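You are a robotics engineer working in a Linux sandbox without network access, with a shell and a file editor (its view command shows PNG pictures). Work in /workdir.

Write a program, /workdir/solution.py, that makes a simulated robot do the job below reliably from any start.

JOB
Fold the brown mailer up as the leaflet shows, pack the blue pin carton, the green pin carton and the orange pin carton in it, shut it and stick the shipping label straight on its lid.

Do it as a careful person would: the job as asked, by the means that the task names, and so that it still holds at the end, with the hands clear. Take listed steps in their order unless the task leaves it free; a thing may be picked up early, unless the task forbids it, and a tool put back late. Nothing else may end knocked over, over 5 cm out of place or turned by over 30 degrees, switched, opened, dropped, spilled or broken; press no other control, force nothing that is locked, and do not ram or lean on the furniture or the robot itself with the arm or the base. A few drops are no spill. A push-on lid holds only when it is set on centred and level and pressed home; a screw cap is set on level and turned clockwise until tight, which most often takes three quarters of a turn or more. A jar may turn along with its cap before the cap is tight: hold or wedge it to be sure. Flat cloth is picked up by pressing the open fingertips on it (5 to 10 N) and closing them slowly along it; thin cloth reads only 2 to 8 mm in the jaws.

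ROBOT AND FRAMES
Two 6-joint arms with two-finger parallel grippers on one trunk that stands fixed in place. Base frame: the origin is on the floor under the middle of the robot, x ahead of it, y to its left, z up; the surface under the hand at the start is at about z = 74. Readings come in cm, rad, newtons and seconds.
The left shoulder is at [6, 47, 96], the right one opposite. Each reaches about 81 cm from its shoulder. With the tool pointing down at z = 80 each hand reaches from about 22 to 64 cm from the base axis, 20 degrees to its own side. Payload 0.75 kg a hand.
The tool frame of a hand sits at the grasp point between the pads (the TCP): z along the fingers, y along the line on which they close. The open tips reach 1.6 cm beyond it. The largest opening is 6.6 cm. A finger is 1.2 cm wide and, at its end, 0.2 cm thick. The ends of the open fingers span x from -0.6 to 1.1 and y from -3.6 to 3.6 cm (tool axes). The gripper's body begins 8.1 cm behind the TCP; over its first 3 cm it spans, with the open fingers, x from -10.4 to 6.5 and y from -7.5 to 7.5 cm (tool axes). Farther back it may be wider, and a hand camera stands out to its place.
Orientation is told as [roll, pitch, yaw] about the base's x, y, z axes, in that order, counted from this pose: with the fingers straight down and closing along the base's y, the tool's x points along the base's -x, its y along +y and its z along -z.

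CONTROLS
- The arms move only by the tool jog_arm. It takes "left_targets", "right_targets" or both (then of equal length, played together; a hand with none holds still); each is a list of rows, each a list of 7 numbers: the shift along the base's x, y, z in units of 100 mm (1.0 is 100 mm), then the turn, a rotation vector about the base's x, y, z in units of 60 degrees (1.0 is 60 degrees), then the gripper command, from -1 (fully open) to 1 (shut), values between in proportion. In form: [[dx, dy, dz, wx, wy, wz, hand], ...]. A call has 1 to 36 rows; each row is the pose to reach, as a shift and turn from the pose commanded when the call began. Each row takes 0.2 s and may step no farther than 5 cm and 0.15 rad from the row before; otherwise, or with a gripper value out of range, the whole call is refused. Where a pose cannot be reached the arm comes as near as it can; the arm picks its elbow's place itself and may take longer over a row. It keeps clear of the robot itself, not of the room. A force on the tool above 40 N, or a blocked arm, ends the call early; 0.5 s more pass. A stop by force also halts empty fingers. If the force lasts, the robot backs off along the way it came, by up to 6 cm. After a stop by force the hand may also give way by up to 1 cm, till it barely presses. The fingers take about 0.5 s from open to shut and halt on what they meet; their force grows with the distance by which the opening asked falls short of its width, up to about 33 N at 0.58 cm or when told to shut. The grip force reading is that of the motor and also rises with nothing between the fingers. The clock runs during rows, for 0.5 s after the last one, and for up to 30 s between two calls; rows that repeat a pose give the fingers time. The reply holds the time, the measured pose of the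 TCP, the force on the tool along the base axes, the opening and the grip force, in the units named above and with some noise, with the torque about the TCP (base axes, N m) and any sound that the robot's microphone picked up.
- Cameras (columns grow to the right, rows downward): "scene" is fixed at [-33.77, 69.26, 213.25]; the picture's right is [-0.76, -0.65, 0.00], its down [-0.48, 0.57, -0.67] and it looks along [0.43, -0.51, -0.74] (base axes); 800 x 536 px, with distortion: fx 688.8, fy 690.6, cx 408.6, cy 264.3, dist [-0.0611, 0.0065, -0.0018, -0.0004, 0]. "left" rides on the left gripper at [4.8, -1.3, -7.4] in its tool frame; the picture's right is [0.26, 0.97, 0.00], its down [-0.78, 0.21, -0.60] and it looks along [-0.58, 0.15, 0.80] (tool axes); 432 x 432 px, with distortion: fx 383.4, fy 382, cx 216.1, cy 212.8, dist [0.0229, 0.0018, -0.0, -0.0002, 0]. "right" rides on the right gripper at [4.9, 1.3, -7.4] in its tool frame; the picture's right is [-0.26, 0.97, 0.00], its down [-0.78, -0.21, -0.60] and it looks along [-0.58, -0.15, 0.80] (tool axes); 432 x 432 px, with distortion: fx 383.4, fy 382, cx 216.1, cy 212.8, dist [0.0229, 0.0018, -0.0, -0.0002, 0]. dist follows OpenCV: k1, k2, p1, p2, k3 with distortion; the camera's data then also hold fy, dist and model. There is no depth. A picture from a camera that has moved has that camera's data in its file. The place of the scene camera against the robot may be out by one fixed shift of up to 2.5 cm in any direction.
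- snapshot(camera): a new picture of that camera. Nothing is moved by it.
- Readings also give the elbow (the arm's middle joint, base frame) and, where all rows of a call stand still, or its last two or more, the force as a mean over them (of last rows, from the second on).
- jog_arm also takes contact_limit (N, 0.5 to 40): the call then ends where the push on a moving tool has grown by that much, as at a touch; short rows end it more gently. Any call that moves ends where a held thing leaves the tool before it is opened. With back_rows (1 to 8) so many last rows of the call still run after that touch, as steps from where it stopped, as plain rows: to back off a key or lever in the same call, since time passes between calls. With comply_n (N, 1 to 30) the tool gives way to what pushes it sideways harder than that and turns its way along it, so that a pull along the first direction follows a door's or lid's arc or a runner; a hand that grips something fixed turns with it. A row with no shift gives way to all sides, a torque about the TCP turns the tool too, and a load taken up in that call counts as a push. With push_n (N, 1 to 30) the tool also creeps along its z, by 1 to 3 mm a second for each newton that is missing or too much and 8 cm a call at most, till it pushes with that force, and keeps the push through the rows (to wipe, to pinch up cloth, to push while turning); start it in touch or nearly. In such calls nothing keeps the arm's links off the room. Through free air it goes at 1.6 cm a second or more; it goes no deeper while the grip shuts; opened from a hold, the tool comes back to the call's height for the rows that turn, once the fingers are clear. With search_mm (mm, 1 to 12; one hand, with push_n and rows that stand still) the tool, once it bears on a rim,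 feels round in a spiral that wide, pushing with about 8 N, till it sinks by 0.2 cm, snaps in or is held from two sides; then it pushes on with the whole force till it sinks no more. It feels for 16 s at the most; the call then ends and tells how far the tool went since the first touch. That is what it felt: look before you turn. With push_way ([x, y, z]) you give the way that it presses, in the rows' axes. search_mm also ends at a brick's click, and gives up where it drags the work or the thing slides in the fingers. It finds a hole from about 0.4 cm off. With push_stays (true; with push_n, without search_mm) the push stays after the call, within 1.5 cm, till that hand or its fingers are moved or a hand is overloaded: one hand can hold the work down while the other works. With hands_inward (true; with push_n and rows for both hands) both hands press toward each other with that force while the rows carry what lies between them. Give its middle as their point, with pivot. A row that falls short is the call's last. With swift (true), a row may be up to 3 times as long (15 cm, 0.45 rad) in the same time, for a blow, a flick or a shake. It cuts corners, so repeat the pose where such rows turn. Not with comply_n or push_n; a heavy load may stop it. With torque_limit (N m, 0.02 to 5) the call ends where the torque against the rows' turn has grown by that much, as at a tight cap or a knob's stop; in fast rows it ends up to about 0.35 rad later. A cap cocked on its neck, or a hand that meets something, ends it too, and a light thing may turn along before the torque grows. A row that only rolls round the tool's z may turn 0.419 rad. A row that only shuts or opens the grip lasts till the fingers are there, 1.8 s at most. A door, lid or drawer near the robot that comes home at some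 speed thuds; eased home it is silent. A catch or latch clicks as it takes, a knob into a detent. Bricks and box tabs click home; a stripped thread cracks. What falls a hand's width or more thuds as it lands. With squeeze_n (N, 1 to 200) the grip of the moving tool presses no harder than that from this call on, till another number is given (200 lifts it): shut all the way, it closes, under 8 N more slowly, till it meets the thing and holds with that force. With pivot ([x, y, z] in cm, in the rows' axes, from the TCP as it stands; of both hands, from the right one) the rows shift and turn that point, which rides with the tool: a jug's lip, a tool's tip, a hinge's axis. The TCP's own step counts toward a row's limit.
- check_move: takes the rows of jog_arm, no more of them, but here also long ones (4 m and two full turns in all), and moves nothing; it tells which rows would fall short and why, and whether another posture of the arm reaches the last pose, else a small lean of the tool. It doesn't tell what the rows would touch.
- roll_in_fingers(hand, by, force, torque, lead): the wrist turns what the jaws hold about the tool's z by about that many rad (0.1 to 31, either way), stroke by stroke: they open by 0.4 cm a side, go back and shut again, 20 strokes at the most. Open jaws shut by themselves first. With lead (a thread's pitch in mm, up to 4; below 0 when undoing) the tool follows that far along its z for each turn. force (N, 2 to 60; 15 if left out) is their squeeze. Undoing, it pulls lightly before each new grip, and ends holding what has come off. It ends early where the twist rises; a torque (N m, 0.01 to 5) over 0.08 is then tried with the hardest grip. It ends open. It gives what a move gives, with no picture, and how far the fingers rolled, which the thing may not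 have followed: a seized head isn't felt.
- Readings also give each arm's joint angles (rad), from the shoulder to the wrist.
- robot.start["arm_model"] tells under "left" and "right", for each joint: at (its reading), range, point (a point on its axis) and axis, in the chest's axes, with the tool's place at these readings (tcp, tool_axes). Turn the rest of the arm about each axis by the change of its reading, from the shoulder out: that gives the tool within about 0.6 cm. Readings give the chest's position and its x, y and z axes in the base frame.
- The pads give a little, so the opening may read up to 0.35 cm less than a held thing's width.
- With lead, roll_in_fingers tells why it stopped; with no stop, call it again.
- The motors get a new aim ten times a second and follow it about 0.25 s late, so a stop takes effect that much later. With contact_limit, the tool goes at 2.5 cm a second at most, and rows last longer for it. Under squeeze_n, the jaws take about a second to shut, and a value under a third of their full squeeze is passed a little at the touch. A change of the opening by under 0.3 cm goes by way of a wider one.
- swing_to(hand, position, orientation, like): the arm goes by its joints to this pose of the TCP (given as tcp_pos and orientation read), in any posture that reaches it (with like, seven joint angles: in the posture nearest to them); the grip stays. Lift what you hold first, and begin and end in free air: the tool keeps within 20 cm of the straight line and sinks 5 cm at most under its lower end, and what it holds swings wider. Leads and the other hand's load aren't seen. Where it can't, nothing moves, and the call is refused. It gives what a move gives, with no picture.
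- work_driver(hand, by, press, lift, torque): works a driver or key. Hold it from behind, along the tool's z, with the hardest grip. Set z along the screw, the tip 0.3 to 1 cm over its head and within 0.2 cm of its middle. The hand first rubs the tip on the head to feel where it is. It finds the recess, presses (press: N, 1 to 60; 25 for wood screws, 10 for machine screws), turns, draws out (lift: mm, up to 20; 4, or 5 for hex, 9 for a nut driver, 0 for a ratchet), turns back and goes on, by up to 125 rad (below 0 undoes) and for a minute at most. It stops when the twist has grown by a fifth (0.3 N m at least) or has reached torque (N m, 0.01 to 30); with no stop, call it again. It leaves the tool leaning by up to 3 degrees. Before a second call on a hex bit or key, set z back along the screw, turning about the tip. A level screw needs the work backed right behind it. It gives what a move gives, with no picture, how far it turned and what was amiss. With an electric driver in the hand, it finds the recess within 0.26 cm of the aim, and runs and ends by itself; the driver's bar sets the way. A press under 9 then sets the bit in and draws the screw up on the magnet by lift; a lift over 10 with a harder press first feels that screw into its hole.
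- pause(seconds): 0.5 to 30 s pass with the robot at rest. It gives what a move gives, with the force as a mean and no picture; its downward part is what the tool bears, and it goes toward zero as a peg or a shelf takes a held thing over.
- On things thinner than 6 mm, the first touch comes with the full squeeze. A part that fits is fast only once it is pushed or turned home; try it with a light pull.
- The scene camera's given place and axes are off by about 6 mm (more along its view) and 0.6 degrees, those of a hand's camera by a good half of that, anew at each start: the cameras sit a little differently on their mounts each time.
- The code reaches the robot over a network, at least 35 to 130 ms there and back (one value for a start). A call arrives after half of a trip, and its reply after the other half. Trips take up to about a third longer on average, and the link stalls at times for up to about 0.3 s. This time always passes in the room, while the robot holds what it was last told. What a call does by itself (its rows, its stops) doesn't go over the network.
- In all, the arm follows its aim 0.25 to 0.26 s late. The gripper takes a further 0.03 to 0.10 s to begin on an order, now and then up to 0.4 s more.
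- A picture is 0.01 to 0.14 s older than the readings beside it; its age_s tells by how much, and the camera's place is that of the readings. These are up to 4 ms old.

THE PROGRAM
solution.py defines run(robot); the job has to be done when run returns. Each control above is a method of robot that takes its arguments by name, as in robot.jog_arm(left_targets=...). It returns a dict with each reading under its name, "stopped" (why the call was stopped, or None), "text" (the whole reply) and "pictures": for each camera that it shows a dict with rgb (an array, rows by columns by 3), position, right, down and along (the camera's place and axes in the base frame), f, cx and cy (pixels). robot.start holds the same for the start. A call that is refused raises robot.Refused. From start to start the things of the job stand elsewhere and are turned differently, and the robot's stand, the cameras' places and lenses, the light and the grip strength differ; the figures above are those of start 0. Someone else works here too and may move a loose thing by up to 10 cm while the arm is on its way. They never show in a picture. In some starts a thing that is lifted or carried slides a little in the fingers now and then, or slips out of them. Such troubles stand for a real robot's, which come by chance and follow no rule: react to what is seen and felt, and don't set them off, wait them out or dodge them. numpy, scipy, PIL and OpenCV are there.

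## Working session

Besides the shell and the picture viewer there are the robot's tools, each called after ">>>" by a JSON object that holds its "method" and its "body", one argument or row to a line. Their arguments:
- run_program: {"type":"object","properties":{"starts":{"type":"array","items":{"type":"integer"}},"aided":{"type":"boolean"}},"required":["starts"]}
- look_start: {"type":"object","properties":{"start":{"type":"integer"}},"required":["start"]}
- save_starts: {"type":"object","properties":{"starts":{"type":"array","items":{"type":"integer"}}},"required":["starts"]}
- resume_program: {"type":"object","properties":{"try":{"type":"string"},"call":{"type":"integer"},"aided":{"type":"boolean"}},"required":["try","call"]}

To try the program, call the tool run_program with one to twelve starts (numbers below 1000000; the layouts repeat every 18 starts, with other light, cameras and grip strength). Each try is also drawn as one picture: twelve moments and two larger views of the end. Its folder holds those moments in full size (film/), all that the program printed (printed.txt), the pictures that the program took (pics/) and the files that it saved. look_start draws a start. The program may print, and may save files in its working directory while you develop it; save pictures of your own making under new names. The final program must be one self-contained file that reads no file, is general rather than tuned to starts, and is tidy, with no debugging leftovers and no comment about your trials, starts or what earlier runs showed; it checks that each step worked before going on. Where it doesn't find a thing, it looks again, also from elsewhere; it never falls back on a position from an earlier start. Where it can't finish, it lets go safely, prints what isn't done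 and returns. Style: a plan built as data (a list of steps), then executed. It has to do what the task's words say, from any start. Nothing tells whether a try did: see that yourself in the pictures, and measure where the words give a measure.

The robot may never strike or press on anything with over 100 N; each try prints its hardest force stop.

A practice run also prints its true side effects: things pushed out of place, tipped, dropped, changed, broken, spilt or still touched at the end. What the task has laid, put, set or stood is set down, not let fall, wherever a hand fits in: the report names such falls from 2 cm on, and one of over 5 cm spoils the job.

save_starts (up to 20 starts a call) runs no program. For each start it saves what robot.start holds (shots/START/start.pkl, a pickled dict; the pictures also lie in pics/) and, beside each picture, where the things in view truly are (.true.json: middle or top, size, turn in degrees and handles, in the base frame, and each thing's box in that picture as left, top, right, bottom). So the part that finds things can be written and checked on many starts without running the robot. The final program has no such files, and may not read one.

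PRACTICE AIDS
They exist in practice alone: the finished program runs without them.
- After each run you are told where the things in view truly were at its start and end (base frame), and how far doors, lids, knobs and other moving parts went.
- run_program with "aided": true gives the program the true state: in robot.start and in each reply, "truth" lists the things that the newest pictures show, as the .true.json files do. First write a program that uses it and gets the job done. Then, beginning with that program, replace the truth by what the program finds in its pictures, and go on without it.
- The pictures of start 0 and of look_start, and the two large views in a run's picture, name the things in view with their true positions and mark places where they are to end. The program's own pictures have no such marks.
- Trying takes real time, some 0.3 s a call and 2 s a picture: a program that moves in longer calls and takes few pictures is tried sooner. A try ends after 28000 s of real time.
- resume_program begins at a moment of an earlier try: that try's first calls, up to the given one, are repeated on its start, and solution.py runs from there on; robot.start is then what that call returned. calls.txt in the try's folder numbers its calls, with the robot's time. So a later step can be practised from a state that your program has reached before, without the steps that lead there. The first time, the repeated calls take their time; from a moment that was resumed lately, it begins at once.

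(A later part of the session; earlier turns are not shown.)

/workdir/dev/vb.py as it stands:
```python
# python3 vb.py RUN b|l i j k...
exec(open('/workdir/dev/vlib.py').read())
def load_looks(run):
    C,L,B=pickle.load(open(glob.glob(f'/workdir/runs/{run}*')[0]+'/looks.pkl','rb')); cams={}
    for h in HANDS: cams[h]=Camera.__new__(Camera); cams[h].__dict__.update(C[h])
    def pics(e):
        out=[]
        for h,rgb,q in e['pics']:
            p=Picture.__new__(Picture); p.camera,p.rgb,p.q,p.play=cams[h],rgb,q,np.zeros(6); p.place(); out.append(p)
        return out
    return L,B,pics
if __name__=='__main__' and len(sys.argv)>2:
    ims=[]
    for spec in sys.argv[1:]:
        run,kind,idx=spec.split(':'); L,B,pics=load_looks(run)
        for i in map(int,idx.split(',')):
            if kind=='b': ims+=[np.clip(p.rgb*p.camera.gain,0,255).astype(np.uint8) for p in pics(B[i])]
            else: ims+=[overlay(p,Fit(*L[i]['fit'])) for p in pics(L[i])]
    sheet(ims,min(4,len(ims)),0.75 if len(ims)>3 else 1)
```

```bash
cd /workdir/dev; cat see.py | sed -n 1,345p
```

```text
def ramp(x, low, high):
    return np.clip((x - low) / (high - low), 0, 1)


def sample(image, xy):
    xy = xy.astype(np.float32)
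    return cv2.remap(image, xy[..., 0], xy[..., 1], cv2.INTER_LINEAR, borderMode=cv2.BORDER_CONSTANT)


class Camera:
    """A hand's camera, with what has been learnt about its mount, its colours and the zero points of its arm's joints."""

    def __init__(self, hand, start):
        self.hand, self.lens = hand, start['pictures'][hand]
        self.mount = inv(pose(start[hand + '_tcp_pos'], from_rpy(start[hand + '_orientation']))) @ self.told(self.lens)
        self.error, self.gain, self.open_view = np.zeros(12), np.ones(3, np.float32), 1.0

    @staticmethod
    def told(data):
        return pose(data['position'], Rot.from_matrix(np.c_[data['right'], data['down'], data['along']]).as_matrix())

    def balance(self, pictures):
        """Takes out the colour cast, going by the table top, and learns where the open fingers hide the view."""
        pixels = np.concatenate([p.rgb[::4, ::4].reshape(-1, 3) for p in pictures]).astype(np.float32)
        red, green, blue = pixels.T
        table = pixels[(green > 55) & (red < 0.8 * green) & (np.abs(blue / (green + 1) - 0.97) < 0.17)]
        if len(table) > 500:
            self.gain = (np.array([101, 142, 143]) / np.median(table, 0)).astype(np.float32)
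        bright = np.mean([cv2.blur(p.rgb[..., 1], (3, 3)) * self.gain[1] > 75 for p in pictures], 0) > 0.3
        self.open_view = cv2.erode(bright.astype(np.float32), np.ones((5, 5)))


class Picture:
    def __init__(self, camera, data):
        self.camera, self.rgb, self.play = camera, data['rgb'], np.zeros(6)
        self.q = inverse(camera.hand, camera.told(data) @ inv(camera.mount))
        self.place()

    def place(self):
        camera = self.camera
        self.tool = forward(camera.hand, self.q + camera.error[:6] + self.play)
        self.pose = self.tool @ camera.mount @ pose(camera.error[6:9], turn(camera.error[9:]))

    @cached_property
    def kinds(self):
        """Per pixel, from 0 to 1, how much it looks like each kind of surface; shade is its log brightness."""
        smooth = cv2.GaussianBlur(self.rgb.astype(np.float32), (0, 0), 0.8) * self.camera.gain
        red, green, blue = np.moveaxis(np.log(smooth + 6), -1, 0)
        warm, cool, lit = red - green, blue - green, ramp(np.maximum(red, np.maximum(green, blue)), 3.8, 4.15)
        kinds = {'orange': ramp(warm, 0.32, 0.45) * lit,
                 'blue': ramp(cool, 0.16, 0.3) * lit,
                 'green': ramp(cool, -0.1, -0.2) * ramp(warm, -0.12, -0.28) * lit,
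                 'card': ramp(warm - cool, 0.06, 0.28) * ramp(warm, 0.45, 0.32) * ramp(warm, -0.12, 0) * lit,
                 'table': ramp(warm, -0.1, -0.24) * ramp(np.abs(cool), 0.2, 0.1) * ramp(green, 3.6, 4.0),
                 'white': ramp(np.hypot(warm, cool), 0.22, 0.12) * ramp(green, 4.6, 5.0)}
        kinds['lit'] = np.maximum(ramp(green, 4.4, 4.7), np.minimum(sum(kinds.values()), 1))
        return {'shade': green, 'seen': np.ones_like(green) * self.camera.open_view, **{k: v * self.camera.open_view for k, v in kinds.items()}}

    @cached_property
    def card_layers(self):
        """Card, plainly something else (the dark arms are neither), and shade."""
        return np.dstack([self.kinds['card'], np.maximum(self.kinds['lit'] - self.kinds['card'], 0), self.kinds['shade']])

    def project(self, points):
        lens, local = self.camera.lens, apply(inv(self.pose), points)
        x, y = np.moveaxis(np.clip(local[..., :2] / np.maximum(local[..., 2:], 1e-3), -2, 2), -1, 0)
        k1, k2, p1, p2, k3 = lens['dist']
        r = x * x + y * y
        d = 1 + r * (k1 + r * (k2 + r * k3))
        return np.stack([lens['f'] * (x * d + 2 * p1 * x * y + p2 * (r + 2 * x * x)) + lens['cx'],
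                         lens['fy'] * (y * d + p1 * (r + 2 * y * y) + 2 * p2 * x * y) + lens['cy']], -1)

    def normals(self, points, along, outward):
        """The outward normals, in the picture, of edges that run through the points."""
        pixels = self.project(points)
        tangent = self.project(points + 0.1 * along) - pixels
        normals = np.c_[tangent[:, 1], -tangent[:, 0]] / np.linalg.norm(tangent, axis=1)[:, None]
        return normals * np.sign((normals * (self.project(points + 0.1 * outward) - pixels)).sum(1))[:, None]

    def slope(self, points, normals):
        """How many pixels each point's image moves along its normal for each cm that the point moves."""
        local = apply(inv(self.pose), points)
        inward = -(normals * local[:, :2]).sum(1) / local[:, 2]
        return self.camera.lens['f'] / local[:, 2:] * np.c_[normals, inward] @ self.pose[:3, :3].T

    def twists(self):
        """The motions of the camera for each of its errors, as rows of spin and of speed at the origin."""
        J = jacobian(self.camera.hand, self.q + self.camera.error[:6])
        axes, eye = self.pose[:3, :3].T, self.pose[:3, 3]
        return np.r_[np.c_[J[3:].T, 100 * J[:3].T + np.cross(self.tool[:3, 3], J[3:].T)], np.c_[0 * axes, axes], np.c_[axes, np.cross(eye, axes)]]


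def outline_samples(spacing=0.6):
    """Points along the panels' edges in the flat blank, with their outward normals and their panels' numbers."""
    rows = []
    for number, (_, _, _, outline) in enumerate(PANELS.values()):
        corners = np.array(outline)
        for a, b in zip(corners, np.roll(corners, -1, 0)):
            length = np.linalg.norm(b - a)
            normal = np.array([b[1] - a[1], a[0] - b[0]]) / length
            normal *= np.sign(normal @ (a - corners.mean(0)))
            count = int(length / spacing)
            rows += [[*(a + (b - a) * (i + 0.5) / count), CARD / 2, *normal, 0, number] for i in range(count if length > 1 else 0)]
    rows = np.array(rows)
    return rows[:, :3], rows[:, 3:6], rows[:, 6].astype(int)


def half_planes(outline):
    corners = np.array(outline)
    sides = np.roll(corners, -1, 0) - corners
    normals = np.c_[sides[:, 1], -sides[:, 0]] / np.linalg.norm(sides, axis=1)[:, None]
    normals *= np.sign((normals * (corners - corners.mean(0))).sum(1))[:, None]
    return normals, (normals * corners).sum(1)


EDGE, OUTWARD, OWNER = outline_samples()
BOUNDS = [half_planes(panel[3]) for panel in PANELS.values()]
NAMES = list(PANELS)


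def lineage(name):
    return [] if name is None else [name] + lineage(PANELS[name][0])


CARRIES = np.array([[crease in lineage(name) for crease in NAMES] for name in NAMES], float)


def first_hit(frames, eye, points, margin=0.0):
    """For the rays from the eye through the points: the nearest panel met (or -1) and how far beyond the point."""
    rays = points - eye
    nearest, panel = np.full(len(points), np.inf), np.full(len(points), -1)
    for number, (frame, (normals, limits)) in enumerate(zip(frames, BOUNDS)):
        start, along = apply(inv(frame), eye), rays @ frame[:3, :3]
        t = (CARD / 2 - start[2]) / (along[:, 2] + 1e-12)
        hit = (t > 0) & (t < nearest) & ((start[:2] + t[:, None] * along[:, :2]) @ normals.T < limits + margin).all(1)
        nearest[hit], panel[hit] = t[hit], number
    return panel, (nearest - 1) * np.linalg.norm(rays, axis=1)


def find_steps(layers, pixels, normals, reach, rim):
    """Seeks each edge along its normal: on the rim the first layer gives way to the second, within it the shade changes."""
    half, pitch = 4, max(reach / 14, 0.6)
    steps = pitch * np.arange(-int(reach / pitch) - half, int(reach / pitch) + half + 1)
    profile = sample(layers, pixels[:, None] + steps[:, None] * normals[:, None])
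    sums = np.cumsum(np.pad(profile, ((0, 0), (1, 0), (0, 0))), 1)
    means = (sums[:, half:] - sums[:, :-half]) / half
    inside, outside, shifts = means[:, :-half - 1], means[:, half + 1:], steps[half:-half]
    beyond = np.maximum(outside[..., 1], np.pad(outside[:, 3:, 1], ((0, 0), (0, 3)), 'edge'))
    shade = np.abs(inside[..., 2] - outside[..., 2]) * np.minimum(inside[..., 0], outside[..., 0])
    strength = np.where(rim[:, None], np.maximum(inside[..., 0] - outside[..., 0], 0) * beyond, np.tanh(shade / 0.25))
    best = np.argmax(strength * (1 - 0.35 * (shifts / reach) ** 2), 1)
    near = strength ** 4 * (np.abs(shifts - shifts[best][:, None]) < 2.5 * pitch) + 1e-12
    clear = (profile[:, len(steps) // 2 - 6:len(steps) // 2 + 7, :2].sum(-1) > 0.5).mean(1) > 0.7
    return near @ shifts / near.sum(1), strength[np.arange(len(best)), best], clear


def edge_terms(picture, frames, reach, inner):
    """The model's edges that the picture can show: their points, panels, image normals, misfits (pixels) and weights."""
    eye, owners = picture.pose[:3, 3], frames[OWNER]
    points = np.einsum('nij,nj->ni', owners[:, :3, :3], EDGE) + owners[:, :3, 3]
    outward, face = np.einsum('nij,nj->ni', owners[:, :3, :3], OUTWARD), owners[:, :3, 2]
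    across = np.cross(np.cross(outward, face), points - eye)
    across *= (np.sign((across * outward).sum(1)) / np.linalg.norm(across, axis=1))[:, None]
    shown = points + CARD / 2 * np.sign((across * face).sum(1))[:, None] * face
    pixels = picture.project(shown)
    keep = ((pixels > 4) & (pixels < 427)).all(1) & (first_hit(frames, eye, points, 0.1)[1] > -0.7) & ((across * outward).sum(1) > 0.1)
    behind = first_hit(frames, eye, points + 0.5 * across)[0]
    rim = behind < 0
    keep &= rim | inner & (np.abs((frames[behind, :3, 2] * face).sum(1)) < 0.93)
    if not keep.any():
        return None
    shown, pixels, rim = shown[keep], pixels[keep], rim[keep]
    normals = picture.normals(shown, np.cross(outward, face)[keep], across[keep])
    misfit, strength, clear = find_steps(picture.card_layers, pixels, normals, reach, rim)
    return shown, OWNER[keep], normals, misfit, ramp(strength, 0.25, 0.6) * np.where(rim, 1, 0.5), clear & rim


def mismatch(picture, frames):
    """The pixels on which the model's silhouette and the picture disagree, and those on which they agree about card."""
    shape = np.zeros(picture.rgb.shape[:2], np.float32)
    for frame, (_, _, _, outline) in zip(frames, PANELS.values()):
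        cv2.fillConvexPoly(shape, np.round(picture.project(apply(frame, np.c_[outline, np.full(len(outline), CARD / 2)]))).astype(np.int32), 1)
    card, kernel = picture.kinds['card'], np.ones((5, 5))
    return (cv2.erode(shape, kernel) * picture.kinds['table'] + (1 - cv2.dilate(shape, kernel)) * card).sum(), (shape * card).sum()


Fit = namedtuple('Fit', 'tray folds spread matched share flaw')


def fit_mailer(pictures, tray, folds, loose, reaches=(24, 16, 10, 6, 4, 3), leeway=2.0, calibrate=False):
    """Fits the mailer's pose and creases to the pictures; loose gives the doubt in each crease (degrees).

    With calibrate, the errors of the arms and cameras are fitted along with it."""
    angles = np.radians([folds.get(name, 0.0) for name in NAMES])
    doubt = np.r_[leeway, leeway, 0.08, 0.004, 0.004, leeway / 20, np.radians([loose.get(name, 1.0) if name != 'base' else 1e-3 for name in NAMES])]
    size = len(doubt)
    doubt = np.r_[doubt, np.tile(CAMERA_DOUBT if calibrate else np.full(12, 1e-6), 2), np.tile(PLAY_DOUBT, len(pictures))]
    cameras = {p.camera.hand: p.camera for p in pictures}
    state, start = np.zeros(len(doubt)), tray
    errors = {hand: slice(size + 12 * i, size + 12 * i + 12) for i, hand in enumerate(HANDS)}
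    plays = [slice(size + 24 + 6 * i, size + 30 + 6 * i) for i in range(len(pictures))]
    for hand, camera in cameras.items():
        state[errors[hand]] = camera.error * calibrate
    for reach in (*reaches, None):
        tray = pose(start[:3, 3] + state[:3], turn(state[3:6]) @ start[:3, :3])
        folds = dict(zip(NAMES, np.degrees(angles + state[6:size])))
        for hand, camera in cameras.items():
            camera.error = state[errors[hand]].copy() if calibrate else camera.error
        for picture, play in zip(pictures, plays):
            picture.play = state[play].copy()
            picture.place()
        frames = tray @ np.array(list(panel_frames(folds).values()))
        if reach is None:
            spread = dict(zip(('x', 'y', 'z', 'roll', 'pitch', 'yaw', *NAMES), np.sqrt(np.diag(np.linalg.inv(H))) * np.r_[1, 1, 1, np.full(len(state) - 3, 57.3)]))
            wrong, right = np.sum([mismatch(p, frames) for p in pictures], 0)
            return Fit(tray, folds, spread, matched, matched / max(open_to_view, 1), wrong / (right + 1))
        spins = np.r_[np.zeros((3, 3)), np.eye(3), [F[:3, :3] @ np.r_[p[2], 0] for F, p in zip(frames, PANELS.values())]]
        pivots = np.r_[[tray[:3, 3]] * 6, [apply(F, [*p[1], CARD / 2]) for F, p in zip(frames, PANELS.values())]]
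        twists = np.c_[spins, np.cross(pivots, spins) + np.eye(size, 3)]
        blocks, matched, open_to_view = [], 0, 0
        for picture, play in zip(pictures, plays):
            terms = edge_terms(picture, frames, reach, reach < 12)
            if terms is None:
                continue
            points, owners, normals, misfit, weight, clear = terms
            slope = picture.slope(points, normals)
            wrench = np.c_[np.cross(points, slope), slope]
            J = np.zeros((len(points), len(state)))
            J[:, :size] = wrench @ twists.T * np.c_[np.ones((len(points), 6)), CARRIES[owners]]
            J[:, errors[picture.camera.hand]] = -wrench @ picture.twists().T
            J[:, play] = J[:, errors[picture.camera.hand]][:, :6]
            blocks.append((J, misfit, weight))
            matched, open_to_view = matched + (clear & (weight > 0.5) & (np.abs(misfit) < 2.5)).sum(), open_to_view + clear.sum()
        J, misfit, weight = map(np.concatenate, zip(*blocks)) if blocks else (np.zeros((1, len(state))), np.zeros(1), np.zeros(1))
        change, scale = np.zeros(len(state)), max(reach / 4, 1.2)
        for widen in (2.5, 1.5, 1, 1):
            w = weight / (1 + ((misfit - J @ change) / (widen * scale)) ** 2) ** 2 / (2.5 * scale) ** 2
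            H = J.T @ (J * w[:, None]) + np.diag(doubt ** -2.0)
            change = np.linalg.solve(H, J.T @ (w * misfit) - state / doubt ** 2)
        state += change


CAMERA_DOUBT = np.r_[np.radians([1.5, 0.9, 0.9, 3.0, 1.5, 3.0]), [0.2] * 3, [0.005] * 3]
PLAY_DOUBT = np.radians([0.15, 0.15, 0.15, 0.3, 0.3, 0.3])


def mosaic(pictures, corner, shape, pitch, height, layer):
    """The pictures' layers laid out on a level plane, rows along x and columns along y: one array for each picture."""
    x, y = np.meshgrid(corner[0] + pitch * np.arange(shape[0]), corner[1] + pitch * np.arange(shape[1]), indexing='ij')
    return [sample(layer(p), p.project(np.dstack([x, y, np.full(shape, height)]))) for p in pictures]


def search_mailer(pictures, folds, middle, span, yaws):
    """The pose, within span of the middle, at which the mailer's outline best covers the card in the pictures."""
    pitch, half = 0.7, 50
    size = 2 * (half + int(span / pitch)) + 1
    corner = np.asarray(middle[:2]) - pitch * (size // 2)
    views = mosaic(pictures, corner, (size, size), pitch, TABLE + CARD, lambda p: p.card_layers[..., 0] - p.card_layers[..., 1])
    frames, best = panel_frames(folds), []
    for yaw in yaws:
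        total = 0
        for picture, seen in zip(pictures, views):
            shape, eye = np.zeros((2 * half + 1,) * 2, np.float32), picture.pose[:3, 3] - [*middle[:2], TABLE]
            for name, frame in frames.items():
                corners = apply(frame, np.c_[PANELS[name][3], np.zeros(len(PANELS[name][3]))]) @ rz(np.radians(yaw)).T
                cast = eye[:2] + (corners[:, :2] - eye[:2]) * eye[2] / np.maximum(eye[2] - corners[:, 2:], 1)
                cv2.fillConvexPoly(shape, np.round(cast[:, ::-1] / pitch + half).astype(np.int32), 1)
            total = total + cv2.matchTemplate(seen, shape, cv2.TM_CCORR)
        best.append((total.max(), yaw, *np.unravel_index(total.argmax(), total.shape)))
    _, yaw, i, j = max(best)
    return pose([*(corner + pitch * (half + np.array([i, j]))), TABLE], rz(np.radians(yaw)))


def block_layers(picture, name):
    """Where the picture shows this carton or the label, and where plainly something else."""
    kinds = picture.kinds
    own = kinds['white'] if name == 'label' else np.minimum(kinds[name] + kinds['white'], 1)
    return np.dstack([own, np.maximum(kinds['seen' if name == 'label' else 'lit'] - own, 0), 0 * own])


def search_block(pictures, name, size, middle, span):
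    """The likeliest poses of a carton or the label, within span of the middle, best first."""
    pitch, half = 0.5, 22
    count = 2 * (half + int(span / pitch)) + 1
    corner = np.asarray(middle[:2]) - pitch * (count // 2)

    def evidence(p):
        own, other, _ = np.moveaxis(block_layers(p, name), -1, 0)
        return np.dstack([own - other - (0 if name == 'label' else 0.5 * p.kinds['white']), own + other])
    total = sum(mosaic(pictures, corner, (count, count), pitch, middle[2] + size[2] / 4, evidence))
    seen, yaws, scores = (total[..., 0] / (total[..., 1] + 0.4)).astype(np.float32), range(-90, 90, 6), []
    x, y = pitch * np.mgrid[-half:half + 1, -half:half + 1]
    for yaw in yaws:
        beyond = np.maximum(np.abs(x * cos(yaw) + y * sin(yaw)) - size[0] / 2, np.abs(y * cos(yaw) - x * sin(yaw)) - size[1] / 2)
        inside, ring = beyond < 0, (beyond > 0.5) & (beyond < 1.6)
        scores.append(cv2.matchTemplate(seen, (inside / inside.sum() - 0.6 * ring / ring.sum()).astype(np.float32), cv2.TM_CCORR))
    scores = np.array(scores)
    for _ in range(3):
        k, i, j = np.unravel_index(scores.argmax(), scores.shape)
        yield level(*(corner + pitch * (half + np.array([i, j]))), middle[2], yaws[k])
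        scores[:, max(i - 6, 0):i + 7, max(j - 6, 0):j + 7] = -2


def fit_block(pictures, name, size, T, reaches=(14, 10, 6, 4, 3)):
    """Fits a level block's outline to the pictures; gives its pose and the shares found of its whole outline and of the part in view."""
    half = np.array(size) / 2
    sides = [(n, t) for n in np.array([[1.0, 0, 0], [0, 1, 0], [-1, 0, 0], [0, -1, 0]]) for t in np.linspace(-0.9, 0.9, 14)]
    outward = np.array([n for n, _ in sides])
    edge = np.array([n + t * np.cross(UP, n) for n, t in sides]) * half
    layers = [block_layers(p, name) for p in pictures]
    for reach in reaches:
        rows, found, shown = [], False, False
        for picture, layer in zip(pictures, layers):
            points, out = apply(T, edge), outward @ T[:3, :3].T
            points[:, 2] -= half[2] * np.sign(((picture.pose[:3, 3] - points) * out).sum(1))
            normals = picture.normals(points, np.cross(UP, out), out)
            misfit, strength, clear = find_steps(layer, picture.project(points), normals, reach, np.ones(len(points), bool))
            slope = picture.slope(points, normals)
            rows.append(np.c_[slope[:, :2], np.cross(points - T[:3, 3], slope)[:, 2], misfit, ramp(strength, 0.25, 0.6)])
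            found, shown = found | (strength > 0.4) & (np.abs(misfit) < 0.8 * reach + 0.2), shown | clear
        rows, change = np.concatenate(rows), np.zeros(3)
        for widen in (3, 2, 1):
            w = rows[:, 4] / (1 + ((rows[:, 3] - rows[:, :3] @ change) / (widen * max(reach / 4, 1.5))) ** 2) ** 2
            change = np.linalg.solve(rows[:, :3].T @ (rows[:, :3] * w[:, None]) + np.diag([20, 20, 2000]), rows[:, :3].T @ (w * rows[:, 3]))
        T = pose(T[:3, 3] + [*change[:2], 0], rz(change[2]) @ T[:3, :3])
    return T, found.mean(), found.sum() / max((found | shown).sum(), 1)


def find_block(pictures, name, size, middle, span):
    """The pose of a carton (by its colour) or of the label, if the pictures show it near the middle."""
    inner = np.moveaxis(np.mgrid[-0.45:0.45:20j, -0.4:0.4:6j, 0.5:0.5:1j], 0, -1)[:, :, 0] * size
    for guess in search_block(pictures, name, size, middle, span):
        T, found, share = fit_block(pictures, name, size, guess)
        own, seen = (sum(sample(p.kinds[k], p.project(apply(T, inner))).mean() for p in pictures) for k in ('white' if name == 'label' else name, 'seen'))
        if found > 0.42 and share > 0.66 and own > 0.25 * seen:
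            return T
    return None
```

```bash
cd /workdir/dev; cat v5.py; for d in /workdir/runs/086_start{7,10,13,14,16}; do awk '/^==/{s=$2} /^LOOK/{if (s~/tuck|wings|shut|label|square_walls_left/) print s, $0}' $d/out.txt | cut -c1-150; echo; done
```

```text
# python3 v5.py [-p] RUN[:i,j]...   refits logged looks
exec(open('/workdir/dev/vb.py').read().split("if __name__")[0]); exec(open('/workdir/dev/job.py').read())
ab=lambda k:k if ' ' not in k else k[0].upper()+''.join(w[0] for w in k.split()[1:])
_fit=fit_mailer; FITS=[]
def fit_mailer(*a,**k): FITS.append(_fit(*a,**k)); return FITS[-1]
ims=[]; show='-p' in sys.argv; steps=[a[1:] for a in sys.argv if a[0]=='+']
for spec in [a for a in sys.argv[1:] if a[0] not in '-+']:
    run,_,idx=spec.partition(':'); L,B,pics=load_looks(run)
    for i in (map(int,idx.split(',')) if idx else range(len(L))):
        e=L[i]
        if steps and not any(s in e['step'] for s in steps): continue
        P=pics(e); job=Job.__new__(Job); job.tray,job.folds=e['prior'][0],dict(e['prior'][1]); FITS.clear(); t=time.time()
        ok=job.locate(P,e['expected']); fit=min(FITS,key=lambda f:f.flaw); Bt,f,fresh=e['true']
        o=f'{run} {i} {e["step"]} n={len(FITS)} {time.time()-t:.1f}s ok={ok} flaw={fit.flaw:.3f} m={fit.matched} sh={fit.share:.2f}'
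        if Bt is None: print(o,' '.join(f'{ab(k)}={v:.0f}' for k,v in fit.folds.items() if abs(v)>4))
        else: print(o,fit.tray[:2,3]-Bt[:2,3],f'y{heading(fit.tray)-heading(Bt):.1f}',' '.join(f'{ab(k)}={f[k]:.0f}{fit.folds[k]-f[k]:+.0f}({fit.spread[k]:.1f})' for k in sorted(fresh) if abs(fit.folds[k]-f[k])>4 or k in('front','back') and f[k]>5))
        if show: ims+=[overlay(p,fit) for p in P]
if show: sheet(ims,min(3,len(ims)),1.25 if len(ims)<4 else 1)
square_walls_left LOOK 19 [262] l ok=False flaw=0.085 m=81 sh=0.64 e[0.35 0.23] y-0.1 back=83+0 front=88+0 Rbe=90-7 Ri=100-5 Rt=79-5
square_walls_left LOOK 20 [265] l ok=True flaw=0.004 m=132 sh=0.85 e[0.38 0.13] y0.1 back=83+1 front=88-0
fold_tuck LOOK 25 [330] l ok=True flaw=0.013 m=154 sh=0.87 e[0.33 0.22] y0.4 Rt=79-4
fold_tuck LOOK 26 [339] lr ok=True flaw=0.022 m=474 sh=0.90 e[0.37 0.21] y-0.5 Lt=79-5 Rt=80-8
start_wings LOOK 27 [346] lr ok=True flaw=0.023 m=503 sh=0.89 e[0.42 0.18] y-0.1 Lt=79-6
fold_wings LOOK 28 [355] lr ok=True flaw=0.055 m=548 sh=0.90 e[0.36 0.15] y0.1 Lfe=90-9 Lt=78-4 Rfe=90-10
shut_lid LOOK 29 [365] lr ok=True flaw=0.000 m=356 sh=0.85 e[0.3  0.19] y-0.2 Lt=78-5 Rt=79-5
lay_label LOOK 30 [374] l ok=True flaw=0.000 m=128 sh=0.72 e[0.2  0.26] y-0.3 back=91+0 front=83+1 Rbe=90-5 Rt=79-6
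stick_label LOOK 31 [392] l ok=True flaw=0.001 m=167 sh=0.77 e[0.3  0.29] y-0.2 back=90+1 front=83+0 Lbe=90-4 Lt=78-5

square_walls_left LOOK 19 [243] l ok=True flaw=0.005 m=89 sh=0.79 e[-0.14  0.34] y0.3 back=89-1 front=86+1 Rbe=90-6 Rfe=90-6 Ro=90-4
fold_tuck LOOK 24 [312] l ok=True flaw=0.020 m=118 sh=0.86 e[-0.02  0.41] y0.3 Lfe=90-6 Rfe=90-7
fold_tuck LOOK 25 [321] lr ok=True flaw=0.015 m=308 sh=0.92 e[-0.13  0.27] y0.8 Lfe=90-7 Rfe=90-10 Rt=79-4
start_wings LOOK 26 [328] lr ok=True flaw=0.019 m=275 sh=0.91 e[-0.1   0.28] y1.0 Lfe=90-7 Rt=79-4
fold_wings LOOK 27 [337] lr ok=True flaw=0.048 m=326 sh=0.95 e[-0.06  0.28] y0.3 Lfe=90-8 Rt=79-4
shut_lid LOOK 28 [346] lr ok=True flaw=0.000 m=298 sh=0.83 e[-0.14  0.39] y-0.0 Lfe=90-8 Rt=79-5
lay_label LOOK 29 [356] l ok=True flaw=0.000 m=82 sh=0.57 e[-0.3   0.53] y-0.1 back=91-1 front=83+2 Rbe=90-7 Rt=79-6
lay_label LOOK 30 [359] l ok=True flaw=0.000 m=87 sh=0.63 e[-0.22  0.51] y-0.1 back=91+0 front=83+1 Rbe=90-7 Rt=79-7
stick_label LOOK 31 [377] l ok=True flaw=0.000 m=120 sh=0.71 e[-0.16  0.62] y-0.1 front=83+1 Lfe=90-8 lid=97-9 Rt=79-7 tuck=82+8

square_walls_left LOOK 16 [196] l ok=True flaw=0.004 m=103 sh=0.94 e[0.21 0.14] y0.1 back=89+0 front=88+0 Rbe=90-6 Ri=100-4 Rt=80-7
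square_walls_left LOOK 17 [199] l ok=True flaw=0.003 m=112 sh=0.94 e[0.25 0.01] y0.1 back=89-0 front=87+0 Rbe=90-7 Ri=100-5 Rt=80-9
fold_tuck LOOK 22 [265] l ok=True flaw=0.017 m=186 sh=0.81 e[0.22 0.36] y0.4 Lfe=90-7 Rt=80-5
fold_tuck LOOK 23 [274] lr ok=True flaw=0.024 m=355 sh=0.84 e[0.3 0.2] y-0.4 Lfe=90-7 Rbe=90-7 Rt=82-8
start_wings LOOK 24 [281] lr ok=True flaw=0.032 m=228 sh=0.84 e[0.21 0.16] y-0.7 Lfe=90-6 Lt=82-8 Rbe=90-9 Rfe=90-4 Rt=82-7
fold_wings LOOK 25 [290] lr ok=False flaw=0.076 m=315 sh=0.92 e[ 0.19 -0.06] y-0.9 Lfe=90-7 Lt=82-5 Rfe=90-6 Rt=82-8
shut_lid LOOK 26 [299] lr ok=True flaw=0.000 m=324 sh=0.90 e[0.12 0.07] y-0.7 lid=91-9
lay_label LOOK 27 [309] l ok=True flaw=0.001 m=102 sh=0.68 e[0.18 0.04] y-0.6 back=91+1 front=83+1
stick_label LOOK 28 [328] l ok=True flaw=0.001 m=115 sh=0.67 e[0.2  0.04] y-0.3 front=83+0

square_walls_left LOOK 20 [236] l ok=True flaw=0.007 m=127 sh=0.91 e[-0.22 -0.32] y-0.0 back=89-0 front=86-0 Rbe=90-7 Ri=100-4 Rt=79-5
fold_tuck LOOK 25 [303] l ok=True flaw=0.020 m=186 sh=0.88 e[-0.38 -0.17] y0.1 Rt=79-7
fold_tuck LOOK 26 [312] lr ok=True flaw=0.021 m=420 sh=0.87 e[-0.29 -0.38] y0.1 Lt=80-4 Rfe=90-5 Rt=80-12
start_wings LOOK 27 [319] lr ok=True flaw=0.025 m=333 sh=0.84 e[-0.23 -0.32] y-0.3 Lfe=90-4 Lt=80-4 Rfe=90-11 Rt=80-5
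fold_wings LOOK 28 [328] lr ok=True flaw=0.055 m=458 sh=0.91 e[-0.23 -0.36] y-0.1 Lfe=90-11 Lt=80-5 Rfe=90-4 Rt=80-9
shut_lid LOOK 29 [337] lr ok=True flaw=0.000 m=409 sh=0.87 e[-0.27 -0.24] y0.4 Lt=80-5 Rfe=90-6
lay_label LOOK 30 [348] l ok=True flaw=0.000 m=161 sh=0.78 e[-0.41 -0.22] y0.1 back=91-0 front=83+1 Rbe=90-7 Rfe=90-6
stick_label LOOK 31 [368] l ok=True flaw=0.000 m=181 sh=0.77 e[-0.38 -0.21] y0.2 back=91+1 front=83+0 Lbe=90-5 Lt=80-5

square_walls_left LOOK 19 [224] l ok=True flaw=0.005 m=114 sh=0.91 e[-0.03 -0.35] y-0.2 back=89+0 front=87-0 Rbe=90-7 Ri=100-6 Rt=79-8
fold_tuck LOOK 24 [289] l ok=True flaw=0.018 m=174 sh=0.79 e[-0.04 -0.11] y-0.6 Lfe=90-4
fold_tuck LOOK 25 [298] lr ok=True flaw=0.016 m=430 sh=0.90 e[ 0.   -0.28] y-0.7 Lfe=90-4 Rt=82-7
start_wings LOOK 26 [305] lr ok=True flaw=0.022 m=384 sh=0.88 e[-0.08 -0.29] y-0.6 Lfe=90-5 Lt=82-6 Rt=82-7
fold_wings LOOK 27 [314] lr ok=True flaw=0.039 m=408 sh=0.91 e[-0.08 -0.37] y-0.8 Lfe=90-7 Lt=82-6 Rt=82-6
shut_lid LOOK 28 [323] lr ok=True flaw=0.000 m=352 sh=0.85 e[-0.14 -0.37] y-0.9 Lfe=90-7 Lt=82-8 Rfe=90-6 Rt=82-7
lay_label LOOK 29 [334] l ok=True flaw=0.000 m=99 sh=0.66 e[-0.18 -0.34] y-1.0 back=91-0 front=83+1 Rbe=90-5 Rfe=90-6 Rt=81-8
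lay_label LOOK 30 [336] ll ok=True flaw=0.001 m=179 sh=0.63 e[-0.22 -0.31] y-1.1 back=91-0 front=83+1 Rbe=90-5 Rfe=90-6 Rt=81-10
stick_label LOOK 31 [354] l ok=True flaw=0.001 m=111 sh=0.64 e[-0.06 -0.36] y-0.9 back=87+2 front=83-1 Lfe=90-6 Lt=82-6 tuck=84+6
```

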